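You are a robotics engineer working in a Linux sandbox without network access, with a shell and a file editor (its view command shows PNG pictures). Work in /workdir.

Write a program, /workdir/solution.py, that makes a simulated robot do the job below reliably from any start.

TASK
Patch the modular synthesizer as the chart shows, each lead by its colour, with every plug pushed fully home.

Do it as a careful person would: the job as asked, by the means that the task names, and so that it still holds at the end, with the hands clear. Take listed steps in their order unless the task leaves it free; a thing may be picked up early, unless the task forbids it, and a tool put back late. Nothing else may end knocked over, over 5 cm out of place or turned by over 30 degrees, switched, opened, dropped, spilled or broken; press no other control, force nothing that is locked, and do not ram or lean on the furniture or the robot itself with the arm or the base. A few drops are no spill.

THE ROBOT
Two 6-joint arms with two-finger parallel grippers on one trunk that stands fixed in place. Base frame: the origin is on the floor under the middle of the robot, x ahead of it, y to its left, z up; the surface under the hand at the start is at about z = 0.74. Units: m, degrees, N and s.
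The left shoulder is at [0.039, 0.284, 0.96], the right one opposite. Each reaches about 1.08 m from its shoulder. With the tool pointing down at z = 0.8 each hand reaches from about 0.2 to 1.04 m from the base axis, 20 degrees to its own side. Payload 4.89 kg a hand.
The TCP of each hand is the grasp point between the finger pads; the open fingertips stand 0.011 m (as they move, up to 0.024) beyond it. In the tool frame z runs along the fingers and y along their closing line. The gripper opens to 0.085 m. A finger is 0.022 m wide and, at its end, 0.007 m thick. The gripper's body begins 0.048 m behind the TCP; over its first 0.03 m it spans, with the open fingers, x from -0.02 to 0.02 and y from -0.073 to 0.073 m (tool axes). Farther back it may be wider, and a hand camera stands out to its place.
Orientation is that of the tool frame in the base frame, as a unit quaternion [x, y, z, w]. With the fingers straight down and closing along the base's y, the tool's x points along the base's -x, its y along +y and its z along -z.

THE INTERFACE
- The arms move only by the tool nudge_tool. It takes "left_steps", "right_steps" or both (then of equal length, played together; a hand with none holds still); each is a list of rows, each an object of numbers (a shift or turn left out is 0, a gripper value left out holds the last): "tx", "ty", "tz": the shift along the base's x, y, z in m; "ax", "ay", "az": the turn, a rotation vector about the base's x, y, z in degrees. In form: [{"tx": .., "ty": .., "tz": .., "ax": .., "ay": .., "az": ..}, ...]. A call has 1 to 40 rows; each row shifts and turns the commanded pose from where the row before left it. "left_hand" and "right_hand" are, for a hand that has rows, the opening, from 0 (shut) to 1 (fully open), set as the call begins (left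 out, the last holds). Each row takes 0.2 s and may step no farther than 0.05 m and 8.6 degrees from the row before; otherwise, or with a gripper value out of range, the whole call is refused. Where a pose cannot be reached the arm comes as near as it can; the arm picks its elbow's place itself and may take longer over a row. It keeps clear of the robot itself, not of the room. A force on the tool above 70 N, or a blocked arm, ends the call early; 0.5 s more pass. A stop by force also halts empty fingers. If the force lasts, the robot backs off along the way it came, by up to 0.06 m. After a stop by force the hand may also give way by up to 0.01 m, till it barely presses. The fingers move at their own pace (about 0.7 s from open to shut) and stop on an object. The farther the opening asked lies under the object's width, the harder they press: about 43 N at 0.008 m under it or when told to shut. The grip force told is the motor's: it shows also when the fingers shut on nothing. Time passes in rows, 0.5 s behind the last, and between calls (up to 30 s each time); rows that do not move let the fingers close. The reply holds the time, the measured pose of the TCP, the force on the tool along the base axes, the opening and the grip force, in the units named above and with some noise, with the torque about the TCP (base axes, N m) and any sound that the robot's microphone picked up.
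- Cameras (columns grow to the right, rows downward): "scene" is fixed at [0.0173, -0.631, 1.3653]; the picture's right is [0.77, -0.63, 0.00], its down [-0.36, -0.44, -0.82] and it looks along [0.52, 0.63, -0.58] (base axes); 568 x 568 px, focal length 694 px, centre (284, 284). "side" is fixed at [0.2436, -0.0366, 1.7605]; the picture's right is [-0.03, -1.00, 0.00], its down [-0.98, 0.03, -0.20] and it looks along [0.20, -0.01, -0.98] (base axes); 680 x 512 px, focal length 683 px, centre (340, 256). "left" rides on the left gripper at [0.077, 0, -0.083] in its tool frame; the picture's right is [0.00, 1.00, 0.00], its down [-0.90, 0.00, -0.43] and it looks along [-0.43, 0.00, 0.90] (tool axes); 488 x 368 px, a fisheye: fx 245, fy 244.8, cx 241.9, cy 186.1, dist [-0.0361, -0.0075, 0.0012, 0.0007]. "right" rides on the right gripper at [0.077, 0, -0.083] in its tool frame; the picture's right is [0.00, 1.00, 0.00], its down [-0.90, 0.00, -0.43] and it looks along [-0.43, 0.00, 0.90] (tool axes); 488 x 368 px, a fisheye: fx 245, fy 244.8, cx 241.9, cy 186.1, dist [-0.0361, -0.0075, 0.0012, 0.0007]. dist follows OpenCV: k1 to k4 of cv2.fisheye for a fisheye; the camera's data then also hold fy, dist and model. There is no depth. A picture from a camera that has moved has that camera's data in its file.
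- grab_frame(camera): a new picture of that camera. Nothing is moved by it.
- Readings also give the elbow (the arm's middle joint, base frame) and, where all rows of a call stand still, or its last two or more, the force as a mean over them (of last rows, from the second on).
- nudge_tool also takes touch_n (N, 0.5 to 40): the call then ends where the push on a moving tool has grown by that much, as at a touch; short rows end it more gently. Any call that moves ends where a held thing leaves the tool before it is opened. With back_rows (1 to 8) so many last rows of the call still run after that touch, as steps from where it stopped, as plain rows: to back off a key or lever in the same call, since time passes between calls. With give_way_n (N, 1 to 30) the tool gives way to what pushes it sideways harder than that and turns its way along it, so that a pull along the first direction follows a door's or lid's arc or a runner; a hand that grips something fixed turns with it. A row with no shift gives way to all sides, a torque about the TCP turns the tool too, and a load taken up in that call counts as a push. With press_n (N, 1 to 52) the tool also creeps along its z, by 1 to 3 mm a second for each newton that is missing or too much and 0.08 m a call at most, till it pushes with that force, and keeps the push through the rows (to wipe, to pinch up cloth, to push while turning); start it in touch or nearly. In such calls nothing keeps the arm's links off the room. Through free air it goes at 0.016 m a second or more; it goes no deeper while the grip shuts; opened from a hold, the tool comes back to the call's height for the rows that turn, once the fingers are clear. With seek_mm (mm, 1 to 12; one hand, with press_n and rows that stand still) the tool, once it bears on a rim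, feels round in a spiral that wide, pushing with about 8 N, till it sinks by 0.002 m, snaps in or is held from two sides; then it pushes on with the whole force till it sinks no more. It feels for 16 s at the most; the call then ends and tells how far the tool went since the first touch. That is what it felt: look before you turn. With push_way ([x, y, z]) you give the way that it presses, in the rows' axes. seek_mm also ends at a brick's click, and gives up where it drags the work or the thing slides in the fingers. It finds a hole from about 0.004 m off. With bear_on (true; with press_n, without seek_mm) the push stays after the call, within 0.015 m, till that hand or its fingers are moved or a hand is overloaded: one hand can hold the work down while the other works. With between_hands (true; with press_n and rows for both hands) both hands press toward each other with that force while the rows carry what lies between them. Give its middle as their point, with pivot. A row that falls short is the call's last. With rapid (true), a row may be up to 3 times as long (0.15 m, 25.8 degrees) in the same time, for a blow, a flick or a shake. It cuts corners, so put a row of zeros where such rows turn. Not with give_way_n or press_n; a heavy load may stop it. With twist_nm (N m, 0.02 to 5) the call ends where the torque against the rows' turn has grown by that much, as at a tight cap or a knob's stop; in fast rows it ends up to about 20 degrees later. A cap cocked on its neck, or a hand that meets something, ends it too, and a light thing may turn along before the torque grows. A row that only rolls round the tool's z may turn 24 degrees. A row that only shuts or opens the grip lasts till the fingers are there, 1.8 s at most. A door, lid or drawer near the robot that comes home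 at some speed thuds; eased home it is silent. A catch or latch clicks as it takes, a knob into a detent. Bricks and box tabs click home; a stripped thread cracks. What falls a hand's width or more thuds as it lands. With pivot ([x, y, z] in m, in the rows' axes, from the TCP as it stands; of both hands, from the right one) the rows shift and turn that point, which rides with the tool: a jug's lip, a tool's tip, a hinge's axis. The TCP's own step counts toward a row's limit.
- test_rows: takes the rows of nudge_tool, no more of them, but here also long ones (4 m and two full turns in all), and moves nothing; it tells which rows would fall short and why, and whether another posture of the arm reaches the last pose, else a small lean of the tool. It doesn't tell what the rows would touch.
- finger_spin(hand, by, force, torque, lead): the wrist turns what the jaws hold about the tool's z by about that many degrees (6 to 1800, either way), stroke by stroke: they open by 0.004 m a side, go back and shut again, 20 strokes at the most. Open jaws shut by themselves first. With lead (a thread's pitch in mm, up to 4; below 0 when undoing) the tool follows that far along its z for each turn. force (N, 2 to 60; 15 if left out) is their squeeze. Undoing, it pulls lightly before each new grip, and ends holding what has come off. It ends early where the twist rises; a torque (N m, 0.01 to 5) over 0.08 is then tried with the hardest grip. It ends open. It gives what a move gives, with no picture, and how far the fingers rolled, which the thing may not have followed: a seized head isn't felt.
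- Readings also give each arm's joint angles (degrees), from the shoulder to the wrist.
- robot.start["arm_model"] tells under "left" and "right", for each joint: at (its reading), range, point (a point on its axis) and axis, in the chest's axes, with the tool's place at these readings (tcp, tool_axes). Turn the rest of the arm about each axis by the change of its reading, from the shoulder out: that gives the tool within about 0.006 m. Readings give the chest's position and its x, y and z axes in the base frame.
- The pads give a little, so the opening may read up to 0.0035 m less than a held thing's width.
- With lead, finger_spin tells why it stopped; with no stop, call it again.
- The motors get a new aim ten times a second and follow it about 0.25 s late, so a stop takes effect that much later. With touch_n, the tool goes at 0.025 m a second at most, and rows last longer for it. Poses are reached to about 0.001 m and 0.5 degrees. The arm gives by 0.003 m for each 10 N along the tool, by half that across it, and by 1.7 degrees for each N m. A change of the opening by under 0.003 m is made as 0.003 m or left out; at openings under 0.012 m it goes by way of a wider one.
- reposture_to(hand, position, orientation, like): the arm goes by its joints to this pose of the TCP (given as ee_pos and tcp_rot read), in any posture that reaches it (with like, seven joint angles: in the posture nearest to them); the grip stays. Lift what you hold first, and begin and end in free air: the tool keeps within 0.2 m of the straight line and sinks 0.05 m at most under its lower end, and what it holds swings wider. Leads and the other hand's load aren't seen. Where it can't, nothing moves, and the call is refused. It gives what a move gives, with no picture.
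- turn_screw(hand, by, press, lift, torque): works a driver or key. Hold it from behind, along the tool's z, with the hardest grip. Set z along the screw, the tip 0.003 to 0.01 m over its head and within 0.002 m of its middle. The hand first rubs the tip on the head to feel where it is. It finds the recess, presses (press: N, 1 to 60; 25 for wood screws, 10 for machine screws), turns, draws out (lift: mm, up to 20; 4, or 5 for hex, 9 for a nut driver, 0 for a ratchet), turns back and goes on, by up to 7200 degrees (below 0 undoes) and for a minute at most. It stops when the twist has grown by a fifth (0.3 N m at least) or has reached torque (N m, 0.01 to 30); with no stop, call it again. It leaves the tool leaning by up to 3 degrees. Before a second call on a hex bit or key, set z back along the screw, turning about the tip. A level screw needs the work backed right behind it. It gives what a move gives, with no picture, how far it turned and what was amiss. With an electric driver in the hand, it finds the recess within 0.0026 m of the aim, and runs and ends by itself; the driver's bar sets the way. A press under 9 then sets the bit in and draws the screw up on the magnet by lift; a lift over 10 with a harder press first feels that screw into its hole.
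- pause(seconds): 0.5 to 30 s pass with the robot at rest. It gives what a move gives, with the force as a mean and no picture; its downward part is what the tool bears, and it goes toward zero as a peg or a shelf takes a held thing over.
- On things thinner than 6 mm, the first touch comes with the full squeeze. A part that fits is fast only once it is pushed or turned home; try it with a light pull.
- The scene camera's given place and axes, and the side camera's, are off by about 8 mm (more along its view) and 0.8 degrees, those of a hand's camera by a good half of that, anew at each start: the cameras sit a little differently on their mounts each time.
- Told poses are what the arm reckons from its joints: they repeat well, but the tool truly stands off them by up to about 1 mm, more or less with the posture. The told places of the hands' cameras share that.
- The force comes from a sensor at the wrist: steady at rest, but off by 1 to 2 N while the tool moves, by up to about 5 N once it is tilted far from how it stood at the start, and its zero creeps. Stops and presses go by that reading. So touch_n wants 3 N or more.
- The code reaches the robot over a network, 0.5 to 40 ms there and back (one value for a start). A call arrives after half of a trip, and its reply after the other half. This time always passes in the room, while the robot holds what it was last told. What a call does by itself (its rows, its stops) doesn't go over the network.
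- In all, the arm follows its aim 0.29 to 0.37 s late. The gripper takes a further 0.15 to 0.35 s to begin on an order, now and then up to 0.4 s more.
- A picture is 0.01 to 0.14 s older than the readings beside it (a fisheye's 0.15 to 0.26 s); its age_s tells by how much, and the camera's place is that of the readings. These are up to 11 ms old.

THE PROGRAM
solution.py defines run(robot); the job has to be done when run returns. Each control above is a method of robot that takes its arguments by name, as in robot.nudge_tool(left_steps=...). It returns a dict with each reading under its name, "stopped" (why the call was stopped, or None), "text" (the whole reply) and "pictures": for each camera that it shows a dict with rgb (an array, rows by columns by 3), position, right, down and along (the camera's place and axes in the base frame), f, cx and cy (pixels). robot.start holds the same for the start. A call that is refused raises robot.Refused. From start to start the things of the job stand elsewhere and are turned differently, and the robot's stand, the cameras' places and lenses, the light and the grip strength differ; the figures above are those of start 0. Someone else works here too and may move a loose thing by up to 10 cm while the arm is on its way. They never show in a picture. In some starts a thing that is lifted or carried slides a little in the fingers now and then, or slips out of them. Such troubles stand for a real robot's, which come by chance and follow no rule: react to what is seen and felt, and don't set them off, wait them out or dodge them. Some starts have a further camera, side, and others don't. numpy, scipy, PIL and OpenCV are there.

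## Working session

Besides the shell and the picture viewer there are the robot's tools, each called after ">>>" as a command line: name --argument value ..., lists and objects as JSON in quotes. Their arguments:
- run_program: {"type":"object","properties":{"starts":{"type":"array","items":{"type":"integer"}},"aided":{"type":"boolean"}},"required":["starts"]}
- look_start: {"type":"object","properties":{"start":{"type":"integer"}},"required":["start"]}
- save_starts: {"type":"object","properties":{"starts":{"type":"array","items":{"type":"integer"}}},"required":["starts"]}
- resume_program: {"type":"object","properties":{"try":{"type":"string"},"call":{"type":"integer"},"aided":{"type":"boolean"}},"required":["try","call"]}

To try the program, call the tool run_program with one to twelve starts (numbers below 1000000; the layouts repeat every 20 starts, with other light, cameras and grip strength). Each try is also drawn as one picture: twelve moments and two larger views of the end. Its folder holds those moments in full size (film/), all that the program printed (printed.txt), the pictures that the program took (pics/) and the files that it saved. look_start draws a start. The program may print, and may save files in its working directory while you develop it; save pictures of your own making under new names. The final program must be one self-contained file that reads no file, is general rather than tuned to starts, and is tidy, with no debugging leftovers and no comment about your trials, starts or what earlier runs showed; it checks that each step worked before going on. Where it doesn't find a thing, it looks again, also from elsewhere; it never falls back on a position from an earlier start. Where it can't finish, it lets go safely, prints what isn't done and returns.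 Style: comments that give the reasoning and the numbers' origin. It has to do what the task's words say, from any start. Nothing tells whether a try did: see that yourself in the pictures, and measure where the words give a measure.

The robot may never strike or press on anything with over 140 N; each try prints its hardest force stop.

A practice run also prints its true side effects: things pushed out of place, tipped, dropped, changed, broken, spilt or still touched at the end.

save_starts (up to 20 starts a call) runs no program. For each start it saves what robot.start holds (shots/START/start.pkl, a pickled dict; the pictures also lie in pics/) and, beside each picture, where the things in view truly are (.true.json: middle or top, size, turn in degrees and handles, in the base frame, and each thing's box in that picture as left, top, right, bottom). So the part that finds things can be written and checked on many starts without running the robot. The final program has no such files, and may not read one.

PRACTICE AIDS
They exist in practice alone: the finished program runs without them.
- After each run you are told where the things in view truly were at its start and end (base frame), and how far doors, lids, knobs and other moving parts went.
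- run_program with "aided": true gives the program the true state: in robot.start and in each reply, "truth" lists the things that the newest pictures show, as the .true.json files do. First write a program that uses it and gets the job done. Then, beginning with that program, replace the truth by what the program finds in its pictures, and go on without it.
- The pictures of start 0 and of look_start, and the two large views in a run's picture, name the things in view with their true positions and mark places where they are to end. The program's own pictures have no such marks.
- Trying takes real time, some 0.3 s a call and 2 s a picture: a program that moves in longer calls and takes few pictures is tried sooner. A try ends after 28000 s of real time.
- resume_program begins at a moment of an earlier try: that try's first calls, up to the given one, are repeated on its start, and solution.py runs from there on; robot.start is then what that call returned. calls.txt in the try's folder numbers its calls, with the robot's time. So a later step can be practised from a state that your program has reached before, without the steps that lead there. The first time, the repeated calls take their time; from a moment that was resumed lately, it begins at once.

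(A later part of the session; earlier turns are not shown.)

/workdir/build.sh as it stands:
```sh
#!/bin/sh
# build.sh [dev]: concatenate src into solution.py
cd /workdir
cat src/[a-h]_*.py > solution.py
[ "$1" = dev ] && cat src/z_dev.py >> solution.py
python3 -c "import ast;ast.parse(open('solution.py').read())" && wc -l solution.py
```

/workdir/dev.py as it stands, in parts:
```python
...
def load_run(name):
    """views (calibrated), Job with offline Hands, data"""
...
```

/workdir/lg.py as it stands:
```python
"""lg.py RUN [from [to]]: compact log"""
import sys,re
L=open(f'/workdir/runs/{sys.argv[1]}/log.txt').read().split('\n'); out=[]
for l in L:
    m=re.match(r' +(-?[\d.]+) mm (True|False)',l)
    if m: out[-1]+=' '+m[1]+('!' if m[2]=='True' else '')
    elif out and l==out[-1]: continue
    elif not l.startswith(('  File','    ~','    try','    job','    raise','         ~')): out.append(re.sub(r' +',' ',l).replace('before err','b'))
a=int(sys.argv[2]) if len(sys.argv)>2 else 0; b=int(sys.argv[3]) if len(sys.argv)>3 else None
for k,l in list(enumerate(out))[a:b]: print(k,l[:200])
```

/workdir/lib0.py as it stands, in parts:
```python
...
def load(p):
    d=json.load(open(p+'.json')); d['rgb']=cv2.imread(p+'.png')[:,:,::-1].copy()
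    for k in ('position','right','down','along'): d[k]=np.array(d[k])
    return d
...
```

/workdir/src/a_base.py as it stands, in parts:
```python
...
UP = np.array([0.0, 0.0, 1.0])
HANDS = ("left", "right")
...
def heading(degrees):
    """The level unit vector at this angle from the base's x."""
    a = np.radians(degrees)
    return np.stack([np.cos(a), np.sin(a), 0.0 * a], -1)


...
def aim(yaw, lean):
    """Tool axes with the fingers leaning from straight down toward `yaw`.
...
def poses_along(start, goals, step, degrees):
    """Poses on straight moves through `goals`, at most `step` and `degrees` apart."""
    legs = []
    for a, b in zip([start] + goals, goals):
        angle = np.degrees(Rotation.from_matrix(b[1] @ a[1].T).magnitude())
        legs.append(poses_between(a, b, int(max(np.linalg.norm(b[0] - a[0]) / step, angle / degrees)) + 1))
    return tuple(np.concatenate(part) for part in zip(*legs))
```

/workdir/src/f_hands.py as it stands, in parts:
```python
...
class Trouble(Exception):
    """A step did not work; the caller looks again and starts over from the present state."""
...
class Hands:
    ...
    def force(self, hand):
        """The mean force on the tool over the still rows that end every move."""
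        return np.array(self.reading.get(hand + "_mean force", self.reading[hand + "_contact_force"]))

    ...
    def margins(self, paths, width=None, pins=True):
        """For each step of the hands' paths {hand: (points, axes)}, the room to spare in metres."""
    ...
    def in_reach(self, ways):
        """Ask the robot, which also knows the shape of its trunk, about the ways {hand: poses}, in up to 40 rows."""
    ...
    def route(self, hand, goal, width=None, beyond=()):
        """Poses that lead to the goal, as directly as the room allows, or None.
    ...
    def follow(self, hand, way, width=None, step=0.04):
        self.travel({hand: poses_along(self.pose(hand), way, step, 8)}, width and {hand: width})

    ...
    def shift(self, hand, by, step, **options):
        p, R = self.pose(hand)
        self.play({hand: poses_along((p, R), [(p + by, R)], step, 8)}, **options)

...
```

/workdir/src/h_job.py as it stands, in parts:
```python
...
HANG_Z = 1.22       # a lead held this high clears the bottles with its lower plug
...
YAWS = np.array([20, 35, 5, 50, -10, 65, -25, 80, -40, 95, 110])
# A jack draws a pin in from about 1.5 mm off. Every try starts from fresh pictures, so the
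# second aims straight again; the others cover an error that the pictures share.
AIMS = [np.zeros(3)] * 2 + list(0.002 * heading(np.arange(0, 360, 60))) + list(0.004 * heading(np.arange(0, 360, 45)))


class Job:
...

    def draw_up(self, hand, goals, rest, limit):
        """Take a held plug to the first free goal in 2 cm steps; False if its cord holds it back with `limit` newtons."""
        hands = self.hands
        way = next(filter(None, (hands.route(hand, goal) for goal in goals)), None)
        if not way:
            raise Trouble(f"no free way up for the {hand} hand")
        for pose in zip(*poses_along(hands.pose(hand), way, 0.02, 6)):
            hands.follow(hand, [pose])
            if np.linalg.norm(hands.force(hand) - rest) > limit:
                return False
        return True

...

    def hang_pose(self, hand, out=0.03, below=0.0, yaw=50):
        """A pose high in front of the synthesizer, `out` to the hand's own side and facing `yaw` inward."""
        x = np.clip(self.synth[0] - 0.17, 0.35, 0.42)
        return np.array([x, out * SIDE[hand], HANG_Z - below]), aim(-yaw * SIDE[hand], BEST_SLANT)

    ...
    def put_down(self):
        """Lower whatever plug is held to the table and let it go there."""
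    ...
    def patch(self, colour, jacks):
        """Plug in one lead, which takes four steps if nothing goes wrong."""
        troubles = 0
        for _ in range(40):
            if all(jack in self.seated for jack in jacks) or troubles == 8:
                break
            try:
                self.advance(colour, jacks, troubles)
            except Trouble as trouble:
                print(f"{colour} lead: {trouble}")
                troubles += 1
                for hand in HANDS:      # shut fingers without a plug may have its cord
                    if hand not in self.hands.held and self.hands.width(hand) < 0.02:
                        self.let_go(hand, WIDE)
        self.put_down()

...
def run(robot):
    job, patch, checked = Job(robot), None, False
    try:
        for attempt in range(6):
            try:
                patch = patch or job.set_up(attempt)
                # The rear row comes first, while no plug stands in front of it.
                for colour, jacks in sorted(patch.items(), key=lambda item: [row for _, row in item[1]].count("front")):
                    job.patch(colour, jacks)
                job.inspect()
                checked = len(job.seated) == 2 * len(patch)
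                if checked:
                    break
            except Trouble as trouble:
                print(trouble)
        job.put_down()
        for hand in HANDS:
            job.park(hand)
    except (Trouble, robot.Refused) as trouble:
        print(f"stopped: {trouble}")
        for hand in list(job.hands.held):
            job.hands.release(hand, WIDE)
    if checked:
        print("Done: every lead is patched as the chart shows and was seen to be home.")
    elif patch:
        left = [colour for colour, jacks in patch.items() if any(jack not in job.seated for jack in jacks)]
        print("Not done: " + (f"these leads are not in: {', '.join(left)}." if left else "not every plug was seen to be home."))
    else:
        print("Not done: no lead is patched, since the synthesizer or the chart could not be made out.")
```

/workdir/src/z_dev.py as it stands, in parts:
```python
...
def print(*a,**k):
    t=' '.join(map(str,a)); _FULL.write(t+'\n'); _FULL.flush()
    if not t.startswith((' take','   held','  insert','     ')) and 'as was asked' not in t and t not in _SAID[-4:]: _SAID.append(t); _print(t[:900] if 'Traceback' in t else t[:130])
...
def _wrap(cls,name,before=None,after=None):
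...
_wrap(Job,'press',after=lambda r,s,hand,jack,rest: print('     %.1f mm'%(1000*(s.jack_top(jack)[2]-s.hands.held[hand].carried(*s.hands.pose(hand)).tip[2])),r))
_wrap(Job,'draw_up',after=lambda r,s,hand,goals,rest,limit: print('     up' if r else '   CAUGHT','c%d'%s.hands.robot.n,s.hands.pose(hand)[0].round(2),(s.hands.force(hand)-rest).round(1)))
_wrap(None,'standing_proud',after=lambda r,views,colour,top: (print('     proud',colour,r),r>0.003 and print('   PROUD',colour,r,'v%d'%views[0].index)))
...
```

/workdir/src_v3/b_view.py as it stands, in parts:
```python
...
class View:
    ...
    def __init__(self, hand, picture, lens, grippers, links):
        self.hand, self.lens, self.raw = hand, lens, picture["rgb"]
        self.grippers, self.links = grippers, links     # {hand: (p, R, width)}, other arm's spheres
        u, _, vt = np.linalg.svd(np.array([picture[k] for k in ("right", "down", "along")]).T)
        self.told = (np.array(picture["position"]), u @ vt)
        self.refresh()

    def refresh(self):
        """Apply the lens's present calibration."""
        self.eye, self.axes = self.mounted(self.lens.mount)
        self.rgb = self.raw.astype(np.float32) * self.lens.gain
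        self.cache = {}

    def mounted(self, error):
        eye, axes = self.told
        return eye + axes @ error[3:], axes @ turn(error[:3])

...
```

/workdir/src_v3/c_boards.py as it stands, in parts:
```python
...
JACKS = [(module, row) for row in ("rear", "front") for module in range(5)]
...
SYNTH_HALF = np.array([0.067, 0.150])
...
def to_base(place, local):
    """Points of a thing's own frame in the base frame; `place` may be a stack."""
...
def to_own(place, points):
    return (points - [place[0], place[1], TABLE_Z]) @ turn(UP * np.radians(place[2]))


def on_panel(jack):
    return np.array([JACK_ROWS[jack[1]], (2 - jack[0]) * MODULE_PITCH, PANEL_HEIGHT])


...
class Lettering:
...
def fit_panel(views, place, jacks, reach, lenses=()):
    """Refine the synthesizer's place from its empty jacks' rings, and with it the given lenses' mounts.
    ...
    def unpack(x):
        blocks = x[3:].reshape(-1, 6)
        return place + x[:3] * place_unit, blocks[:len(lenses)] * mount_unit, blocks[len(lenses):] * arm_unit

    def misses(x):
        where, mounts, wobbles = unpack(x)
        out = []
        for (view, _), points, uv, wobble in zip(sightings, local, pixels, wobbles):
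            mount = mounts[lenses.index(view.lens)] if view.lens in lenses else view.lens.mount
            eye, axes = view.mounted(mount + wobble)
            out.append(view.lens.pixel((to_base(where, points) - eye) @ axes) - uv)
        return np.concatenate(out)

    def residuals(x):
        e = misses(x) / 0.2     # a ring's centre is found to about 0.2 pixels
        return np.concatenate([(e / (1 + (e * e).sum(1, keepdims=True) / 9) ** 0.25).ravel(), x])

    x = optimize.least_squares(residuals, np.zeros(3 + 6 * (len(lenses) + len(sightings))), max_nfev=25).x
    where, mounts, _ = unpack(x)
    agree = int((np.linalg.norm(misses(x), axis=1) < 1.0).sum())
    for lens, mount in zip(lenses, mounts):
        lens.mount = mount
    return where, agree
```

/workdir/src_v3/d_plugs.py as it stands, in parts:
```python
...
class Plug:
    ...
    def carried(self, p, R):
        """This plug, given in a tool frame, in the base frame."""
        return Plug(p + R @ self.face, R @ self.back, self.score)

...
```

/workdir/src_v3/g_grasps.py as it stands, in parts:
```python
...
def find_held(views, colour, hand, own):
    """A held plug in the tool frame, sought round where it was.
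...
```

```bash
cd /workdir; python3 - <<'E'
s=open('src/h_job.py').read()
a=s.index('    def draw_up('); b=s.index('    def hang_pose(')
s=s[:a]+'''    def draw_up(self, hand, rest, limit):
        """Raise a held plug in 2 cm steps till its lead hangs free; False if the cord holds it back with `limit` newtons."""
        hands, (p, R) = self.hands, self.hands.pose(hand)
        goals = [(np.append(p[:2], z), axes) for axes in (R, aim(0, 0)) for z in (HANG_Z - 0.06, HANG_Z - 0.1)]
        way = next(filter(None, (hands.route(hand, goal) for goal in goals)), None)
        if not way:
            raise Trouble(f"no free way up for the {hand} hand")
        for pose in zip(*poses_along((p, R), way, 0.02, 6)):
            hands.follow(hand, [pose])
            if np.linalg.norm(hands.force(hand) - rest) > limit:
                return False
        return True

    def draw_aside(self, hand, start):
        """Pull a plug that was taken at `start` flat along the case and out past its nearer end, as far as there is room."""
        hands, (_, R) = self.hands, self.hands.pose(hand)
        back, left, height = to_own(self.synth, start)
        for out in np.arange(0.24, 0.05, -0.03):
            for rise in (0.03, 0.06, 0.09):
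                for b in np.linspace(back, np.clip(back, -SYNTH_HALF[0], SYNTH_HALF[0]), 3):
                    end = to_base(self.synth, [b, left + np.copysign(out, left), height + rise])
                    way = [(start + 0.03 * UP, R), (end, R)]
                    if hands.margins({hand: poses_along(hands.pose(hand), way, 0.02, 8)}).min() > 0 and hands.in_reach({hand: way}):
                        hands.follow(hand, way[:1])
                        return hands.shift(hand, end - way[0][0], 0.005, touch_n=14)

    def lift(self, hand, rest):
        """Raise a lead; `rest` is the force that the hand reads with nothing pulling.

        A cord that is caught under the case comes out at about 7 N. Pulled upward, that levers
        the plug out of the fingers; pulled to the front, it swings the case round.
        """
        start = self.hands.pose(hand)[0]
        if not self.draw_up(hand, rest, 2.5):
            self.draw_aside(hand, start)
            if not self.draw_up(hand, rest, 11):
                self.put_down()
                raise Trouble("the cord is caught")

'''+s[b:]
open('src/h_job.py','w').write(s)
s=open('src/z_dev.py').read()
s=s.replace("after=lambda r,s,hand,goals,rest,limit:","after=lambda r,s,hand,rest,limit:")
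s=s.replace("_wrap(Job,'draw_up'","_wrap(Job,'draw_aside',after=lambda r,s,hand,start: print('   ASIDE',(s.hands.pose(hand)[0]-start).round(2),s.hands.force(hand)))\n_wrap(Job,'draw_up'")
open('src/z_dev.py','w').write(s)
E
python3 lg.py 030_start10 0 62 | cut -c1-150
```

```text
0  take c89 v27 red left [0.365 0.143 0.746] 0.99 err [0.5 0.7 0. ] tilt 90/90 cost -0.90 slant 45 skew 0
1  up c117 [0.39 0.13 1.16] [ 0.6 -0.4 0.2]
2  take c127 v30 red right [0.423 0.03 0.954] 0.86 err [ 1. 1.4 -1.2] tilt 25/22 cost -1.26 slant 45 skew 0
3  held v31 l [ 7.2 -0.1 33.4] slant 45 lat 0 s 0.70 err [-1.9 0.6 0.8] tilt 0/0
4  held v31 r [11. 0.5 26.2] slant 48 lat 0 s 0.61 err [-0.6 0.4 0.5] tilt 3/4
5  insert c136 left (1, 'rear') yaw -22 16.8
6  held v33 l [ 2.9 -0.2 27.2] slant 47 lat 1 s 0.65 err [-0.8 -0.3 0.3] tilt 2/2
7  held v33 r [11.2 0.3 26.3] slant 48 lat 1 s 0.62 err [-0.5 -0.2 -0. ] tilt 3/4
8  take c176 v37 red left [0.412 0.023 0.959] 0.98 err [ 0.3 1. -0.5] tilt 50/53 cost -1.10 slant 45 skew 0
9  held v38 r [11.2 0.6 25.4] slant 51 lat 1 s 0.54 err [-0.6 0.5 0.3] tilt 6/4
10  held v38 l [ 9.9 0.3 26.7] slant 47 lat -0 s 0.72 err [-1.6 0.5 -0.1] tilt 2/2
11  insert c186 left (1, 'rear') yaw -37 -0.7
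12  held v40 r [11.2 0.5 26.3] slant 49 lat 1 s 0.61 err [-0.6 0.2 0.1] tilt 4/4
13  held v40 l [ 9.6 0.5 27.1] slant 46 lat -0 s 0.59 err [-1.7 0.5 0.3] tilt 1/1
14  insert c196 left (1, 'rear') yaw -22 -0.9
15  held v42 r [11.1 0.6 25.7] slant 49 lat 1 s 0.59 err [-1.4 0.8 0.5] tilt 4/4
16  held v42 l [ 9.4 0.1 27. ] slant 45 lat -0 s 0.59 err [-1.6 0.4 0.4] tilt 1/0
17  take c224 v46 red left [0.416 0.008 0.959] 0.92 err [-0.7 1.2 2. ] tilt 33/29 cost -1.26 slant 45 skew 0
18  held v47 r [11. 0.4 26. ] slant 48 lat 1 s 0.64 err [-0.9 0.6 0.1] tilt 3/4
19  held v47 l [11.3 0.2 32.2] slant 46 lat 0 s 0.62 err [-1. -0.1 -0.2] tilt 1/0
20  insert c233 left (1, 'rear') yaw -22 -0.4
21  held v49 r [11.1 0.1 25.9] slant 49 lat 1 s 0.62 err [-0.8 0.5 0.1] tilt 4/4
22  held v49 l [11.4 -0.3 32. ] slant 45 lat -0 s 0.59 err [-1.4 -0.2 -0. ] tilt 1/0
23  insert c243 left (1, 'rear') yaw -22 15.0!
24  held v51 r [11.3 0.4 26. ] slant 50 lat 0 s 0.56 err [-0.7 -0.1 -0.1] tilt 1/1
25  insert c265 right (3, 'rear') yaw 18 13.4!
26  take c312 v62 blue right [ 0.307 -0.268 0.746] 0.99 err [0.1 0.3 0. ] tilt 90/90 cost -0.90 slant 45 skew 0
27  up c340 [ 0.33 -0.26 1.16] [-0.8 -0. 0.4]
28  take c358 v67 blue left [ 0.42 -0.014 0.957] 0.62 err [-1.3 2.8 1.2] tilt 12/11 cost -1.26 slant 45 skew 0
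29  held v68 r [ 7.6 0.1 34.8] slant 44 lat 0 s 0.60 err [-1.3 -0.4 -0.2] tilt 1/1
30  held v68 l [ 9.2 -0. 32.9] slant 43 lat 1 s 0.55 err [-1.1 0.2 0.3] tilt 3/3
31  insert c367 left (2, 'rear') yaw -22 15.0!
32  held v70 r [ 7.4 0.4 34. ] slant 46 lat 0 s 0.63 err [-1.2 0.6 0.7] tilt 2/2
33  insert c389 right (4, 'rear') yaw 18 17.2!
34  take c438 v81 green right [ 0.421 -0.36 0.746] 0.99 err [-0.2 1. 0. ] tilt 90/90 cost -0.90 slant 45 skew 0
35  up c466 [ 0.45 -0.36 1.16] [-0.3 -0.5 0.2]
36  take c480 v85 green left [0.418 0.008 0.942] 0.83 err [ 0.7 -0.5 2.1] tilt 9/3 cost -1.26 slant 45 skew 0
37  held v86 r [ 8. 0.3 34.9] slant 45 lat 1 s 0.56 err [-1.3 0.5 -0.1] tilt 1/1
38  held v86 l [13.7 -0.2 30. ] slant 51 lat 1 s 0.54 err [-0.7 0.2 0.5] tilt 6/6
39  insert c489 left (0, 'rear') yaw -22 0.2
40  held v88 r [ 7.9 0.2 34.9] slant 45 lat 1 s 0.56 err [-0.8 -0. -0.2] tilt 1/1
41  held v88 l [13.9 0. 30. ] slant 51 lat 0 s 0.50 err [-1. 0.2 0.4] tilt 1/1
42  insert c499 left (0, 'rear') yaw -22 1.0
43  held v90 r [ 7.7 0.4 35. ] slant 45 lat 1 s 0.57 err [-1.3 0. 0.1] tilt 1/1
44  held v90 l [14.2 0.4 29.7] slant 51 lat -0 s 0.49 err [-1. 0. 0.3] tilt 0/1
45  insert c509 left (0, 'rear') yaw -22 -0.5
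46  held v92 r [ 8. 0.6 34.7] slant 46 lat 0 s 0.55 err [-1.5 0. 0.1] tilt 1/1
47  held v92 l [13.9 0.3 29.6] slant 51 lat 0 s 0.50 err [-0.9 0.3 0.3] tilt 0/2
48  insert c519 left (0, 'rear') yaw -22 -1.2
49  held v94 r [ 8. 0.9 34.6] slant 46 lat 1 s 0.59 err [-1.4 -0.1 0.1] tilt 1/1
50  held v94 l [14.4 -0.3 29.6] slant 52 lat 2 s 0.48 err [-1. 0.2 -0.2] tilt 2/2
51  insert c529 left (0, 'rear') yaw -22 -0.5
52  held v96 r [ 7.8 0.6 34.9] slant 45 lat 0 s 0.60 err [-0.8 -0.4 -0.1] tilt 0/1
53  held v96 l [14.2 0. 29.6] slant 53 lat 2 s 0.49 err [-1.3 0.2 -0. ] tilt 2/1
54  insert c539 left (0, 'rear') yaw -22 14.5!
55  held v98 r [ 8.2 0.7 34.9] slant 46 lat -2 s 0.53 err [-0.7 0.2 -0.2] tilt 2/1
56  insert c560 right (2, 'front') yaw 18 0.3
57  held v100 r [ 8.4 1.1 34.8] slant 45 lat -1 s 0.52 err [-1.4 -0.4 0.1] tilt 1/1
58  insert c570 right (2, 'front') yaw 18 18.5!
59  take c617 v110 orange right [ 0.349 -0.066 0.746] 0.98 err [-0.3 0.2 0. ] tilt 90/90 cost -0.90 slant 45 skew 0
60  CAUGHT c630 [ 0.37 -0.09 0.87] [ 1.1 -1.8 -2.6]
61  up c655 [0.19 0.01 1.16] [-0.5 -0.1 0.3]
```

```bash
cd /workdir; python3 - <<'E'
def sub(path,pairs):
    s=open(path).read()
    for a,b in pairs:
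        assert a in s,(path,a)
        s=s.replace(a,b)
    open(path,'w').write(s)
sub('src/c_boards.py',[
("    where, mounts, _ = unpack(x)\n","    where, mounts, wobbles = unpack(x)\n"),
("""        lens.mount = mount
    return where, agree""","""        lens.mount = mount
    for (view, _), wobble in zip(sightings, wobbles):
        view.wobble = wobble
        view.refresh()
    return where, agree"""),
])
sub('src/b_view.py',[
("""        self.told = (np.array(picture["position"]), u @ vt)
""","""        self.told = (np.array(picture["position"]), u @ vt)
        self.wobble = np.zeros(6)       # the arm's own error in this picture, once the panel has shown it
"""),
("self.mounted(self.lens.mount)","self.mounted(self.lens.mount + self.wobble)")])
E
cat > t11.py <<'E'
exec(open('dev.py').read())
import sys,re
patch=dict(yellow=[(0,'front'),(1,'front')],green=[(0,'rear'),(2,'front')],red=[(1,'rear'),(3,'rear')],blue=[(2,'rear'),(4,'rear')],orange=[(3,'front'),(4,'front')])
def one(run):
    vs,job=load_run(run); d=pickle.load(open(f'runs/{run}/views.pkl','rb')); L=open(f'runs/{run}/log.txt').read().split('\n'); out=[]
    last={}
    for e in d['log'][-6:]:
        for t in e['truth'] or []:
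            if t['name'].endswith(' plug'): last[(t['name'],tuple(t['centre']))]=t
    v0=None
    for l in L:
        m=re.match(r'   held v(\d+)',l)
        if m: v0=int(m[1])
        m=re.match(r"  insert c(\d+) (\w+) \((\d), '(\w+)'\)",l)
        if not m: continue
        hand,jack=m[2],(int(m[3]),m[4]); colour=[c for c in patch if jack in patch[c]][0]
        snap=[s for n,s in d['snaps'] if n<int(m[1])][-1]
        V=[vs[v0],vs[v0+1]]; own=V[0].held[hand]; res=[]
        empty=[j for j in JACKS if j not in snap['job']['seated']]
        place,agree=fit_panel(V,snap['job']['synth'],empty,0.003); W=[v.wobble for v in V]; top=to_base(place,on_panel(jack))
        T=min([t for (n,_),t in last.items() if n==colour+' plug'],key=lambda t:np.linalg.norm(top-t['centre']),default=None)
        if T is None or np.linalg.norm((top-T['centre'])[:2])>0.003: continue
        for use in (0,1):
            for v,w in zip(V,W): v.wobble=w*use; v.refresh()
            q=find_held(V,colour,hand,own).carried(*V[0].grippers[hand][:2]); c=q.face+0.0105*q.back
            t=min([t for t in V[1].truth if t['name']==colour+' plug'],key=lambda t:np.linalg.norm(c-t['centre']))
            res.append(((c-t['centre'])-(top-T['centre']))[:2]*1000)
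        out.append((run,hand,jack,agree,*res,(top-T['centre'])[:2]*1000))
    return out
from multiprocessing import Pool
A=sum(Pool(4).map(one,sys.argv[1:]),[])
for run in sys.argv[1:]:
  for h in HANDS:
    B=np.array([a[4:] for a in A if a[0]==run and a[1]==h])
    if len(B): print(run,h,len(B),'plain',B[:,0].mean(0).round(1),'wobble',B[:,1].mean(0).round(1),'jack',B[:,2].mean(0).round(1),[a[3] for a in A if a[0]==run and a[1]==h])
B=np.array([a[4:] for a in A]); print(np.sqrt((B**2).mean(0)))
E
nproc; time python3 t11.py 030_start4 030_start10 030_start14 028_start3
```

```text
2
030_start4 left 5 plain [-1.  0.] wobble [-0.6  0.5] jack [-0.1 -0.4] [19, 13, 10, 7, 4]
030_start4 right 5 plain [-0.9 -0.1] wobble [-0.5 -0.3] jack [-0.7 -0.1] [15, 12, 9, 6, 2]
030_start10 left 14 plain [-1.3  0. ] wobble [-0.7 -0.1] jack [0.1 0.2] [19, 16, 17, 18, 17, 14, 9, 9, 9, 9, 9, 9, 7, 4]
030_start10 right 6 plain [-0.9  0. ] wobble [-0.8 -0.4] jack [-0.   0.3] [15, 12, 10, 10, 6, 2]
030_start14 left 6 plain [-0.6  0. ] wobble [-0.7  0. ] jack [0.2 0.5] [18, 14, 10, 9, 8, 4]
030_start14 right 6 plain [-0.3 -0.4] wobble [-0.3 -0.3] jack [0.  0.4] [15, 9, 10, 6, 6, 2]
028_start3 left 4 plain [0.3 0.7] wobble [0.2 0.2] jack [-0.5 -0.1] [10, 7, 4, 4]
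028_start3 right 3 plain [0.5 0.1] wobble [-0.5 -0.2] jack [-0.2  0.2] [11, 9, 6]
[[1.0166 0.5162]
 [0.7057 0.5455]
 [0.4853 0.4528]]
real	1m3.138s
user	1m42.816s
sys	0m6.809s
```

```bash
cd /workdir; python3 - <<'E'
def sub(path,pairs):
    s=open(path).read()
    for a,b in pairs:
        assert a in s,(path,a)
        s=s.replace(a,b)
    open(path,'w').write(s)
sub('src/h_job.py',[
('''# A jack draws a pin in from about 1.5 mm off. Every try starts from fresh pictures, so the
# second aims straight again; the others cover an error that the pictures share.
AIMS = [np.zeros(3)] * 2 + list(0.002 * heading(np.arange(0, 360, 60))) + list(0.004 * heading(np.arange(0, 360, 45)))
''','''# A jack draws a pin in from about 1.5 mm off. Further tries aim beside it to cover an error that
# all pictures share, fore and aft first, since only one camera sees that direction.
AIMS = np.concatenate([[np.zeros(3)], 0.0015 * heading(np.array([180, 0, 90, 270])), 0.003 * heading(np.arange(180, 540, 45))])
'''),
("troubles == 8","troubles == 6"),
("for attempt in range(6):","for attempt in range(4):"),
])
E
./build.sh dev
```

```text
1708 solution.py
```

>>> run_program --starts '[3,6,8,12,13,18]' --aided true

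```text
start 3: the program ran to its end; ended at 1109 s after 768 calls; force stops 0; side effects: none; picture: runs/034_start3/film.png
truly, at the start (base frame, m): yellow lead middle [0.496, 0.279, 0.743]; yellow plug middle [0.399, 0.307, 0.746], turned -95.0 degrees; yellow plug middle [0.395, 0.267, 0.746], turned -95.0 degrees; green lead middle [0.524, -0.266, 0.743]; green plug middle [0.426, -0.239, 0.746], turned -94.0 degrees; green plug middle [0.423, -0.279, 0.746], turned -94.0 degrees; red lead middle [0.362, 0.22, 0.743]; red plug middle [0.26, 0.225, 0.746], turned -81.0 degrees; red plug middle [0.266, 0.185, 0.746], turned -81.0 degrees; blue lead middle [0.368, -0.13, 0.743]; blue plug middle [0.269, -0.106, 0.746], turned -92.0 degrees; blue plug middle [0.268, -0.146, 0.746], turned -92.0 degrees; orange lead middle [0.333, 0.011, 0.743]; orange plug middle [0.349, 0.112, 0.746], turned -177.0 degrees; orange plug middle [0.309, 0.11, 0.746], turned -177.0 degrees; polish bottle middle [0.545, 0.425, 0.795], turned -75.0 degrees
truly, at the end (base frame, m): yellow lead middle [0.457, 0.117, 0.851]; yellow plug middle [0.4, 0.138, 0.803], turned -91.0 degrees; yellow plug middle [0.399, 0.082, 0.803], turned 5.0 degrees; green lead middle [0.47, 0.062, 0.851]; green plug middle [0.44, 0.137, 0.803], turned 168.0 degrees; green plug middle [0.398, 0.026, 0.803], turned -77.0 degrees; red lead middle [0.489, 0.029, 0.825]; red plug middle [0.439, 0.081, 0.802], turned -115.0 degrees; red plug middle [0.437, -0.031, 0.803], turned 10.0 degrees; blue lead middle [0.481, -0.006, 0.853]; blue plug middle [0.438, 0.025, 0.803], turned 21.0 degrees; blue plug middle [0.436, -0.087, 0.803], turned 27.0 degrees; orange lead middle [0.407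, -0.065, 0.895]; orange plug middle [0.396, -0.086, 0.803], turned 22.0 degrees; orange plug middle [0.397, -0.03, 0.802], turned -106.0 degrees; orange block middle [0.365, -0.46, 0.785], turned -96.0 degrees
   CAUGHT c218 [ 0.28 -0.15  0.88] [ 1.9  0.2 -1.8]
   ASIDE [-0.   -0.18  0.09] [-0.38  1.49 -1.18]
yellow lead: the right hand missed the yellow plug
Done: every lead is patched as the chart shows and was seen to be home.
seated 10 pecks 10 takes 12
calls 768 cpu 110

start 6: the program ran to its end; ended at 1136 s after 793 calls; force stops 0; side effects: none; picture: runs/034_start6/film.png
truly, at the start (base frame, m): yellow lead middle [0.476, 0.23, 0.743]; yellow plug middle [0.378, 0.258, 0.746], turned -95.0 degrees; yellow plug middle [0.375, 0.218, 0.746], turned -95.0 degrees; green lead middle [0.435, -0.161, 0.746]; green plug middle [0.361, -0.088, 0.746], turned -111.0 degrees; green plug middle [0.347, -0.125, 0.746], turned -110.0 degrees; red lead middle [0.599, 0.317, 0.743]; red plug middle [0.523, 0.385, 0.746], turned -120.0 degrees; red plug middle [0.503, 0.351, 0.746], turned -120.0 degrees; blue lead middle [0.525, -0.099, 0.743]; blue plug middle [0.426, -0.121, 0.746], turned -66.0 degrees; blue plug middle [0.442, -0.158, 0.746], turned -66.0 degrees; orange lead middle [0.37, 0.051, 0.743]; orange plug middle [0.425, 0.136, 0.746], turned 158.0 degrees; orange plug middle [0.388, 0.151, 0.746], turned 158.0 degrees; cleaner bottle middle [0.56, 0.47, 0.789], turned -75.0 degrees
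truly, at the end (base frame, m): yellow lead middle [0.557, 0.136, 0.828]; yellow plug middle [0.508, 0.167, 0.803], turned 164.0 degrees; yellow plug middle [0.508, 0.111, 0.803], turned -28.0 degrees; green lead middle [0.57, 0.1, 0.871]; green plug middle [0.508, 0.055, 0.803], turned -58.0 degrees; green plug middle [0.548, 0.167, 0.802], turned 3.0 degrees; red lead middle [0.57, 0.049, 0.887]; red plug middle [0.548, -0.001, 0.803], turned 46.0 degrees; red plug middle [0.548, 0.111, 0.803], turned -115.0 degrees; blue lead middle [0.554, 0.011, 0.887]; blue plug middle [0.548, -0.057, 0.803], turned -1.0 degrees; blue plug middle [0.548, 0.055, 0.803], turned 95.0 degrees; orange lead middle [0.558, -0.035, 0.869]; orange plug middle [0.508, -0.001, 0.803], turned -105.0 degrees; orange plug middle [0.508, -0.057, 0.803], turned -31.0 degrees; orange block middle [0.465, -0.41, 0.785], turned -96.0 degrees
blue lead: found no blue plug to take
   CAUGHT c246 [ 0.42 -0.12  0.78] [ 2.5  1.4 -2.1]
   ASIDE [0.   0.   0.02] [ 3.75  3.21 -2.7 ]
   [call 289 ['heard: thud']]
   CAUGHT c642 [0.4  0.26 0.96] [ 2.7 -0.6 -3.9]
   ASIDE [0.   0.24 0.09] [ 1.2  -1.95 -1.37]
Done: every lead is patched as the chart shows and was seen to be home.
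synth moved [-1. -1.  1.]
seated 10 pecks 11 takes 12
calls 793 cpu 116

start 8: the program ran to its end; ended at 1068 s after 731 calls; force stops 0; side effects: none; picture: runs/034_start8/film.png
truly, at the start (base frame, m): yellow lead middle [0.524, 0.229, 0.743]; yellow plug middle [0.433, 0.273, 0.746], turned -105.0 degrees; yellow plug middle [0.423, 0.235, 0.746], turned -105.0 degrees; green lead middle [0.533, -0.268, 0.743]; green plug middle [0.44, -0.227, 0.746], turned -102.0 degrees; green plug middle [0.431, -0.267, 0.746], turned -102.0 degrees; red lead middle [0.445, 0.337, 0.743]; red plug middle [0.35, 0.376, 0.746], turned -101.0 degrees; red plug middle [0.343, 0.337, 0.746], turned -101.0 degrees; blue lead middle [0.49, -0.119, 0.743]; blue plug middle [0.396, -0.08, 0.746], turned -101.0 degrees; blue plug middle [0.388, -0.119, 0.746], turned -101.0 degrees; orange lead middle [0.308, -0.079, 0.742]; orange plug middle [0.373, -0.001, 0.746], turned 151.0 degrees; orange plug middle [0.338, 0.018, 0.746], turned 151.0 degrees; teal block middle [0.545, -0.33, 0.77], turned -102.0 degrees
truly, at the end (base frame, m): yellow lead middle [0.597, 0.122, 0.867]; yellow plug middle [0.548, 0.163, 0.803], turned -112.0 degrees; yellow plug middle [0.547, 0.107, 0.803], turned -58.0 degrees; green lead middle [0.616, 0.089, 0.841]; green plug middle [0.546, 0.051, 0.802], turned -129.0 degrees; green plug middle [0.588, 0.162, 0.803], turned -13.0 degrees; red lead middle [0.643, 0.051, 0.838]; red plug middle [0.586, -0.006, 0.803], turned 50.0 degrees; red plug middle [0.587, 0.106, 0.803], turned -107.0 degrees; blue lead middle [0.639, -0.015, 0.842]; blue plug middle [0.586, 0.05, 0.803], turned 163.0 degrees; blue plug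 middle [0.585, -0.062, 0.803], turned -87.0 degrees; orange lead middle [0.603, -0.035, 0.845]; orange plug middle [0.545, -0.005, 0.802], turned -100.0 degrees; orange plug middle [0.545, -0.061, 0.802], turned -46.0 degrees; orange block middle [0.465, -0.41, 0.785], turned -96.0 degrees
Done: every lead is patched as the chart shows and was seen to be home.
seated 10 pecks 12 takes 11
calls 731 cpu 106

start 12: the program ran to its end; ended at 1986 s after 1360 calls; force stops 0; side effects: none; picture: runs/034_start12/film.png
truly, at the start (base frame, m): yellow lead middle [0.474, 0.192, 0.743]; yellow plug middle [0.379, 0.154, 0.746], turned -57.0 degrees; yellow plug middle [0.402, 0.121, 0.746], turned -57.0 degrees; green lead middle [0.489, -0.38, 0.743]; green plug middle [0.407, -0.323, 0.746], turned -119.0 degrees; green plug middle [0.387, -0.358, 0.746], turned -119.0 degrees; red lead middle [0.546, 0.223, 0.744]; red plug middle [0.471, 0.292, 0.746], turned -120.0 degrees; red plug middle [0.45, 0.258, 0.746], turned -121.0 degrees; blue lead middle [0.469, -0.256, 0.743]; blue plug middle [0.375, -0.217, 0.746], turned -101.0 degrees; blue plug middle [0.368, -0.256, 0.746], turned -101.0 degrees; orange lead middle [0.355, -0.164, 0.743]; orange plug middle [0.357, -0.074, 0.746], turned -174.0 degrees; orange plug middle [0.318, -0.078, 0.746], turned -174.0 degrees; patch chart middle [0.78, -0.151, 0.873], turned -103.0 degrees
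truly, at the end (base frame, m): yellow lead middle [0.52, 0.054, 0.824]; yellow plug middle [0.476, 0.052, 0.803], turned -103.0 degrees; yellow plug middle [0.48, -0.004, 0.803], turned 48.0 degrees; green lead middle [0.494, -0.033, 0.817]; green plug middle [0.484, -0.059, 0.803], turned 16.0 degrees; green plug middle [0.516, 0.055, 0.803], turned -171.0 degrees; red lead middle [0.548, -0.061, 0.89]; red plug middle [0.528, -0.113, 0.803], turned 54.0 degrees; red plug middle [0.52, -0.001, 0.803], turned -117.0 degrees; blue lead middle [0.43, 0.029, 0.758]; blue plug middle [0.402, 0.045, 0.746], turned 158.0 degrees; blue plug middle [0.374, 0.031, 0.749], turned -30.0 degrees; orange lead middle [0.512, -0.116, 0.876]; orange plug middle [0.492, -0.171, 0.803], turned -93.0 degrees; orange plug middle [0.488, -0.115, 0.803], turned 165.0 degrees; oil bottle middle [0.43, 0.37, 0.783], turned -75.0 degrees
blue lead: no free way up for the left hand
   MOVED v68 [-5.3 -0.   2.6]
   [call 373 ['heard: pop']]
green lead: the green plug is no longer where it was
blue lead: no room for both hands over the panel
green lead: no free way to the green plug
   [call 969 ['heard: thud']]
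   PROUD red 0.007500000000000012 v213
no free way to a plug in the panel
blue lead: no room for both hands over the panel
   PROUD red 0.0071250000000000115 v241
Not done: these leads are not in: blue.
synth moved [-6.  0.  3.]
seated 8 pecks 9 takes 27
calls 1360 cpu 223

start 13: the program ran to its end; ended at 1133 s after 768 calls; force stops 0; side effects: none; picture: runs/034_start13/film.png
truly, at the start (base frame, m): yellow lead middle [0.407, 0.327, 0.743]; yellow plug middle [0.309, 0.356, 0.746], turned -95.0 degrees; yellow plug middle [0.306, 0.316, 0.746], turned -95.0 degrees; green lead middle [0.501, -0.225, 0.743]; green plug middle [0.417, -0.167, 0.746], turned -113.0 degrees; green plug middle [0.401, -0.204, 0.746], turned -113.0 degrees; red lead middle [0.513, 0.417, 0.743]; red plug middle [0.412, 0.407, 0.746], turned -73.0 degrees; red plug middle [0.424, 0.368, 0.746], turned -73.0 degrees; blue lead middle [0.43, -0.071, 0.743]; blue plug middle [0.347, -0.013, 0.746], turned -114.0 degrees; blue plug middle [0.331, -0.049, 0.746], turned -114.0 degrees; orange lead middle [0.282, 0.07, 0.743]; orange plug middle [0.334, 0.157, 0.746], turned 160.0 degrees; orange plug middle [0.296, 0.17, 0.746], turned 160.0 degrees; polish bottle middle [0.545, 0.525, 0.795], turned -75.0 degrees
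truly, at the end (base frame, m): yellow lead middle [0.492, 0.187, 0.888]; yellow plug middle [0.462, 0.16, 0.803], turned 60.0 degrees; yellow plug middle [0.455, 0.215, 0.803], turned -96.0 degrees; green lead middle [0.445, 0.155, 0.832]; green plug middle [0.469, 0.104, 0.803], turned 51.0 degrees; green plug middle [0.495, 0.22, 0.803], turned 134.0 degrees; red lead middle [0.551, 0.109, 0.818]; red plug middle [0.502, 0.165, 0.803], turned 156.0 degrees; red plug middle [0.516, 0.054, 0.803], turned 32.0 degrees; blue lead middle [0.568, 0.052, 0.831]; blue plug middle [0.509, 0.109, 0.803], turned 157.0 degrees; blue plug middle [0.523, -0.002, 0.803], turned -64.0 degrees; orange lead middle [0.536, 0.031, 0.836]; orange plug middle [0.476, 0.049, 0.803], turned -94.0 degrees; orange plug middle [0.483, -0.007, 0.803], turned -28.0 degrees; orange block middle [0.365, -0.36, 0.785], turned -96.0 degrees
Done: every lead is patched as the chart shows and was seen to be home.
seated 10 pecks 13 takes 12
calls 768 cpu 114

start 18: the program ran to its end; ended at 1452 s after 1005 calls; force stops 0; side effects: none; picture: runs/034_start18/film.png
truly, at the start (base frame, m): yellow lead middle [0.387, 0.234, 0.743]; yellow plug middle [0.291, 0.269, 0.746], turned -99.0 degrees; yellow plug middle [0.285, 0.23, 0.746], turned -99.0 degrees; green lead middle [0.432, -0.276, 0.743]; green plug middle [0.341, -0.235, 0.746], turned -107.0 degrees; green plug middle [0.329, -0.273, 0.746], turned -107.0 degrees; red lead middle [0.365, 0.382, 0.743]; red plug middle [0.263, 0.371, 0.746], turned -73.0 degrees; red plug middle [0.275, 0.333, 0.746], turned -73.0 degrees; blue lead middle [0.454, -0.189, 0.743]; blue plug middle [0.37, -0.132,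 0.746], turned -113.0 degrees; blue plug middle [0.354, -0.169, 0.746], turned -113.0 degrees; orange lead middle [0.332, -0.069, 0.743]; orange plug middle [0.312, 0.032, 0.746], turned -143.0 degrees; orange plug middle [0.28, 0.008, 0.746], turned -143.0 degrees; polish bottle middle [0.545, 0.475, 0.795], turned -75.0 degrees
truly, at the end (base frame, m): yellow lead middle [0.418, 0.121, 0.888]; yellow plug middle [0.411, 0.184, 0.804], turned -169.0 degrees; yellow plug middle [0.403, 0.128, 0.803], turned -73.0 degrees; green lead middle [0.381, 0.141, 0.833]; green plug middle [0.395, 0.073, 0.803], turned 8.0 degrees; green plug middle [0.45, 0.178, 0.803], turned -172.0 degrees; red lead middle [0.489, 0.056, 0.849]; red plug middle [0.427, 0.012, 0.803], turned 52.0 degrees; red plug middle [0.442, 0.123, 0.803], turned -106.0 degrees; blue lead middle [0.476, 0.011, 0.846]; blue plug middle [0.435, 0.067, 0.803], turned -180.0 degrees; blue plug middle [0.419, -0.044, 0.803], turned 34.0 degrees; orange lead middle [0.359, -0.017, 0.812]; orange plug middle [0.379, -0.038, 0.805], turned -80.0 degrees; orange plug middle [0.387, 0.017, 0.803], turned -162.0 degrees; orange block middle [0.365, -0.41, 0.785], turned -96.0 degrees
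orange lead: no free way to a plug in the panel
   CAUGHT c653 [0.31 0.27 0.88] [ 3.7 -0.7 -2.2]
   ASIDE [0.03 0.18 0.09] [-2.35  0.15 -0.82]
yellow lead: saw no yellow plug hanging
yellow lead: the yellow plug is no longer where it was
   [call 852 ['heard: pop']]
Done: every lead is patched as the chart shows and was seen to be home.
seated 10 pecks 14 takes 16
calls 1005 cpu 140
```

```bash
cd /workdir; python3 lg.py 034_start18 | grep -v " up c" | cut -c1-130 | sed -n '24,100p'
```

```text
26  held v79 l [10.4 0.2 31.1] slant 45 lat 1 s 0.52 err [0.3 0.7 0.2] tilt 4/2
27  held v79 r [12.7 0.1 29.2] slant 46 lat 0 s 0.56 err [-0.1 -0.2 -0.1] tilt 1/2
28  insert c466 left (0, 'rear') yaw 2 13.3!
29  held v81 r [12.3 -0.1 28.7] slant 46 lat 1 s 0.53 err [ 0.1 -0.7 0.3] tilt 1/1
30  insert c486 right (2, 'front') yaw 12 13.2!
31  take c533 v92 orange left [0.274 0.016 0.746] 0.99 err [ 0.6 -0.4 0. ] tilt 90/90 cost -0.53 slant 53 skew 10
33  take c571 v95 orange right [ 0.384 -0.039 0.941] 0.98 err [-0.1 0.2 0.3] tilt 16/15 cost -1.07 slant 45 skew 0
34  held v96 l [ 9.6 -0.4 34.2] slant 54 lat 1 s 0.73 err [-0.3 0.6 -0.2] tilt 2/2
35  held v96 r [11.5 0.3 29.9] slant 46 lat -0 s 0.63 err [-0. -0.4 -0.3] tilt 1/1
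36  insert c580 left (3, 'front') yaw -28 14.8!
37  held v98 r [26.4 -0.4 -4.3] slant 107 lat 2 s 0.54 err [-25.1 -5.9 7.4] tilt 62/1
38 orange lead: no free way to a plug in the panel
39  take c641 v109 yellow left [0.281 0.271 0.746] 0.99 err [0.3 0.1 0. ] tilt 90/90 cost -0.73 slant 45 skew 10
40  CAUGHT c653 [0.31 0.27 0.88] [ 3.7 -0.7 -2.2]
41  ASIDE [0.03 0.18 0.09] [-2.35 0.15 -0.82]
43 yellow lead: saw no yellow plug hanging
44  take c721 v117 yellow right [0.362 0.009 0.896] 0.98 err [ 28.7 9. -37.8] tilt 5/7 cost -1.24 slant 45 skew 0
45 yellow lead: the yellow plug is no longer where it was
46  take c736 v120 yellow right [0.361 0.008 0.899] 0.98 err [ 28. 8.8 -34.6] tilt 5/7 cost -1.19 slant 45 skew 0
47 yellow lead: the yellow plug is no longer where it was
48  take c751 v123 yellow right [ 0.364 -0.02 0.932] 0.98 err [-0.5 0.1 0.6] tilt 8/8 cost -1.10 slant 45 skew 0
49  held v124 l [ 9.3 0.2 32.5] slant 55 lat 0 s 0.89 err [ 0.1 -0.1 -0. ] tilt 11/10
50  held v124 r [12. -0.5 29.6] slant 50 lat 0 s 0.64 err [-0.8 -0.4 -0.9] tilt 5/0
51  insert c760 left (0, 'front') yaw -74 11.6!
52  held v126 r [11.8 0.2 29.3] slant 48 lat 0 s 0.66 err [-1.4 0.1 -0.4] tilt 1/4
53  insert c778 right (1, 'front') yaw 12 0.2
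54  held v128 r [11.1 0.3 30.9] slant 44 lat 0 s 0.64 err [-0.2 0.3 -0.6] tilt 4/3
55  insert c788 right (1, 'front') yaw 12 14.1!
56  proud red -0.000249999999999995
57  proud red 0.0013750000000000064
58  proud blue 0.001000000000000006
59  proud blue 0.001000000000000006
60  proud green 0.0007500000000000059
61  proud green 0.0012500000000000063
62  proud orange 0.0016250000000000066
63  proud yellow 0.0007500000000000059
64  proud yellow -0.0014999999999999961
65  [call 852 ['heard: pop']]
67  take c881 v144 orange right [0.355 0.008 0.947] 0.98 err [ 0.4 0.7 -1.2] tilt 35/35 cost -1.26 slant 45 skew 0
68  held v145 l [11.5 -0. 32.4] slant 48 lat 0 s 0.65 err [ 0.3 -0.6 -0.6] tilt 3/1
69  held v145 r [12.7 0.2 26.4] slant 82 lat -0 s 0.74 err [ 3.1 0.7 -2.2] tilt 37/1
70  take c916 v151 orange right [ 0.346 -0.003 0.938] 0.60 err [-0.5 0.5 0.3] tilt 26/26 cost -1.10 slant 45 skew 0
71  held v152 l [11.6 -0.3 31.9] slant 48 lat 0 s 0.64 err [ 0.1 -0.3 0.2] tilt 1/1
72  held v152 r [12.4 0.3 29.4] slant 46 lat 0 s 0.67 err [-1.4 -0.2 0. ] tilt 1/1
73  insert c925 left (3, 'front') yaw -28 14.8!
74  held v154 r [12.4 -0.2 29.5] slant 47 lat 1 s 0.87 err [ 0.1 -0.8 0.4] tilt 2/2
75  insert c946 right (4, 'front') yaw 87 11.7!
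76  proud red -0.000249999999999995
77  proud red 0.0017500000000000068
78  proud blue 0.0015000000000000065
79  proud blue 0.0012500000000000063
80  proud green 0.001000000000000006
81  proud green 0.0015000000000000065
82  proud yellow 0.001000000000000006
83  proud yellow -0.0014999999999999961
84  proud orange 0.0018750000000000069
85  proud orange 0.001000000000000006
86 Done: every lead is patched as the chart shows and was seen to be home.
87 seated 10 pecks 14 takes 16
88 calls 1005 cpu 140
89 
```

```bash
cd /workdir; python3 lg.py 034_start12 0 62 | cut -c1-130
```

```text
0  take c89 v27 red left [0.441 0.263 0.746] 0.99 err [-0.3 -0.7 0. ] tilt 90/89 cost -0.90 slant 45 skew 0
1  up c115 [0.47 0.25 1.16] [-0.1 -0.2 0.2]
2  take c127 v30 red right [ 0.415 -0.011 0.939] 0.98 err [ 0.8 1.2 -0.7] tilt 7/3 cost -1.26 slant 45 skew 0
3  held v31 l [ 7.8 0.1 34.1] slant 50 lat 0 s 0.66 err [-0.3 -0.8 -0. ] tilt 4/3
4  held v31 r [10.1 -0. 27.9] slant 48 lat -0 s 0.56 err [-0.1 -0.2 0.2] tilt 3/4
5  insert c136 left (1, 'rear') yaw -19 16.2!
6  held v33 r [ 9.8 0.1 28.7] slant 47 lat -0 s 0.60 err [ 1.1 -0. 0. ] tilt 1/1
7  insert c158 right (3, 'rear') yaw 21 13.8!
8  take c208 v44 blue left [ 0.358 -0.255 0.746] 0.99 err [-0.1 -0.8 0. ] tilt 90/90 cost -0.02 slant 53 skew 20
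9 blue lead: no free way up for the left hand
10  take c260 v54 green right [ 0.41 -0.376 0.746] 0.61 err [ 15.1 -11.3 0. ] tilt 90/90 cost -0.55 slant 45 skew 20
11  up c286 [ 0.39 -0.35 1.16] [-0.2 -0.1 -1.2]
12  take c302 v58 green left [ 0.397 -0.016 0.862] 0.83 err [-0.5 -1. -0.1] tilt 8/3 cost -1.26 slant 45 skew 0
13  held v59 r [9.8 0. 2. ] slant 99 lat -1 s 0.58 err [-15.4 -6.4 -7.5] tilt 54/180
14  held v59 l [10.3 0.8 27.8] slant 53 lat -2 s 0.49 err [-0.6 -0.1 0.5] tilt 8/9
15  take c338 v65 green right [ 0.35 -0.017 0.96 ] 0.56 err [-0.8 -0.7 -0.1] tilt 33/34 cost -1.26 slant 45 skew 0
16  held v66 l [10.5 0.2 27.8] slant 53 lat 0 s 0.46 err [-0.9 -0.3 0.4] tilt 1/1
17  held v66 r [10.2 0.1 28.6] slant 49 lat -0 s 0.55 err [-0.8 -1. 0.8] tilt 5/4
18  insert c347 left (0, 'rear') yaw -19 12.7!
19  MOVED v68 [-5.3 -0. 2.6]
20  held v68 r [ 3.8 -0.4 32.3] slant 13 lat -1 s 0.66 err [ 0.4 -0.6 0.5] tilt 36/1
21  [call 373 ['heard: pop']]
22  take c391 v72 green right [0.314 0.099 1.007] 0.97 err [-19.4 76.6 33.6] tilt 52/37 cost -0.95 slant 45 skew 0
23 green lead: the green plug is no longer where it was
24  take c406 v75 green right [0.335 0.019 0.953] 0.95 err [ 4.1 1.5 -5.8] tilt 38/39 cost -1.00 slant 45 skew 0
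25 green lead: the green plug is no longer where it was
26  take c421 v78 green right [0.331 0.016 0.954] 0.87 err [ 0.7 -0.9 -1. ] tilt 41/39 cost -0.95 slant 45 skew 0
27 green lead: the green plug is no longer where it was
28  take c436 v81 green right [0.333 0.017 0.946] 0.95 err [ 0.8 1.5 -5.2] tilt 37/39 cost -0.95 slant 45 skew 0
29 green lead: the green plug is no longer where it was
30  take c451 v84 green right [0.333 0.015 0.951] 0.89 err [ 0.7 -1.1 -0.5] tilt 39/39 cost -0.95 slant 45 skew 0
31 green lead: the green plug is no longer where it was
32  take c466 v87 green right [0.338 0.019 0.947] 0.97 err [ 2.7 1.8 -3.2] tilt 43/39 cost -0.95 slant 45 skew 0
33 green lead: the green plug is no longer where it was
34  take c506 v97 orange right [ 0.356 -0.065 0.746] 0.99 err [ 0.5 -1. 0. ] tilt 90/90 cost -0.16 slant 53 skew 0
35  up c532 [ 0.36 -0.09 1.16] [-0.4 0.2 -0.5]
36  take c544 v100 orange left [0.41 0.015 0.941] 0.98 err [-0.7 -0. 1.1] tilt 4/1 cost -1.26 slant 45 skew 0
37  held v101 r [ 9.6 -0.4 32.6] slant 53 lat 0 s 0.73 err [-0.2 -0.7 -0.2] tilt 8/9
38  held v101 l [11. 0.1 30.4] slant 47 lat -0 s 0.61 err [-0.5 -0.1 -0.3] tilt 2/2
39  insert c553 left (3, 'front') yaw -16 13.4!
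40  held v103 r [10.2 -0.1 32.4] slant 54 lat -1 s 0.63 err [-0.9 0.1 0.4] tilt 1/1
41  insert c574 right (4, 'front') yaw -6 17.3!
42  take c623 v114 yellow left [0.37 0.148 0.746] 0.90 err [-0.1 -0.3 0. ] tilt 90/90 cost -0.90 slant 45 skew 0
43  up c650 [0.4 0.16 1.16] [-0.4 -0.1 -0.1]
44  take c662 v117 yellow right [ 0.412 -0.01 0.94 ] 0.98 err [0.6 1. 0.5] tilt 0/3 cost -1.26 slant 45 skew 0
45  held v118 l [ 8.8 -0.6 34.8] slant 47 lat 1 s 0.66 err [-1.1 -0.9 0.4] tilt 2/1
46  held v118 r [11.8 0.2 28.2] slant 51 lat -1 s 0.62 err [-0.2 -0.7 0.8] tilt 6/5
47  insert c671 left (0, 'front') yaw -16 18.0!
48  held v120 r [11.5 -0. 28.3] slant 50 lat -0 s 0.66 err [ 0. -0.8 0.7] tilt 1/1
49  insert c694 right (1, 'front') yaw 24 13.3!
50  proud red 0.0007500000000000059
51  proud red 0.0015000000000000065
52  proud orange 0.0016250000000000066
53  proud orange 0.000875000000000006
54  proud yellow 0.0011250000000000062
55  proud yellow 0.002000000000000007
56  take c781 v143 blue right [ 0.353 -0.257 0.746] 0.99 err [-0.2 -0.1 0. ] tilt 90/90 cost -0.90 slant 45 skew 0
57  up c807 [ 0.38 -0.26 1.16] [-0.1 0.2 0. ]
58  take c819 v146 blue left [0.403 0.018 0.946] 0.88 err [-1.2 -0.8 1.4] tilt 3/3 cost -1.26 slant 45 skew 0
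59  held v147 r [21.3 -0.1 6. ] slant 87 lat -1 s 0.36 err [-17.3 -15.1 6.7] tilt 42/2
60  held v147 l [12.1 -0.3 28.6] slant 53 lat 0 s 0.54 err [-1. -0.8 0.5] tilt 8/4
61  take c846 v151 blue right [ 0.368 -0.017 0.967] 0.98 err [ 1. -0.5 0. ] tilt 51/51 cost -0.95 slant 45 skew 0
```

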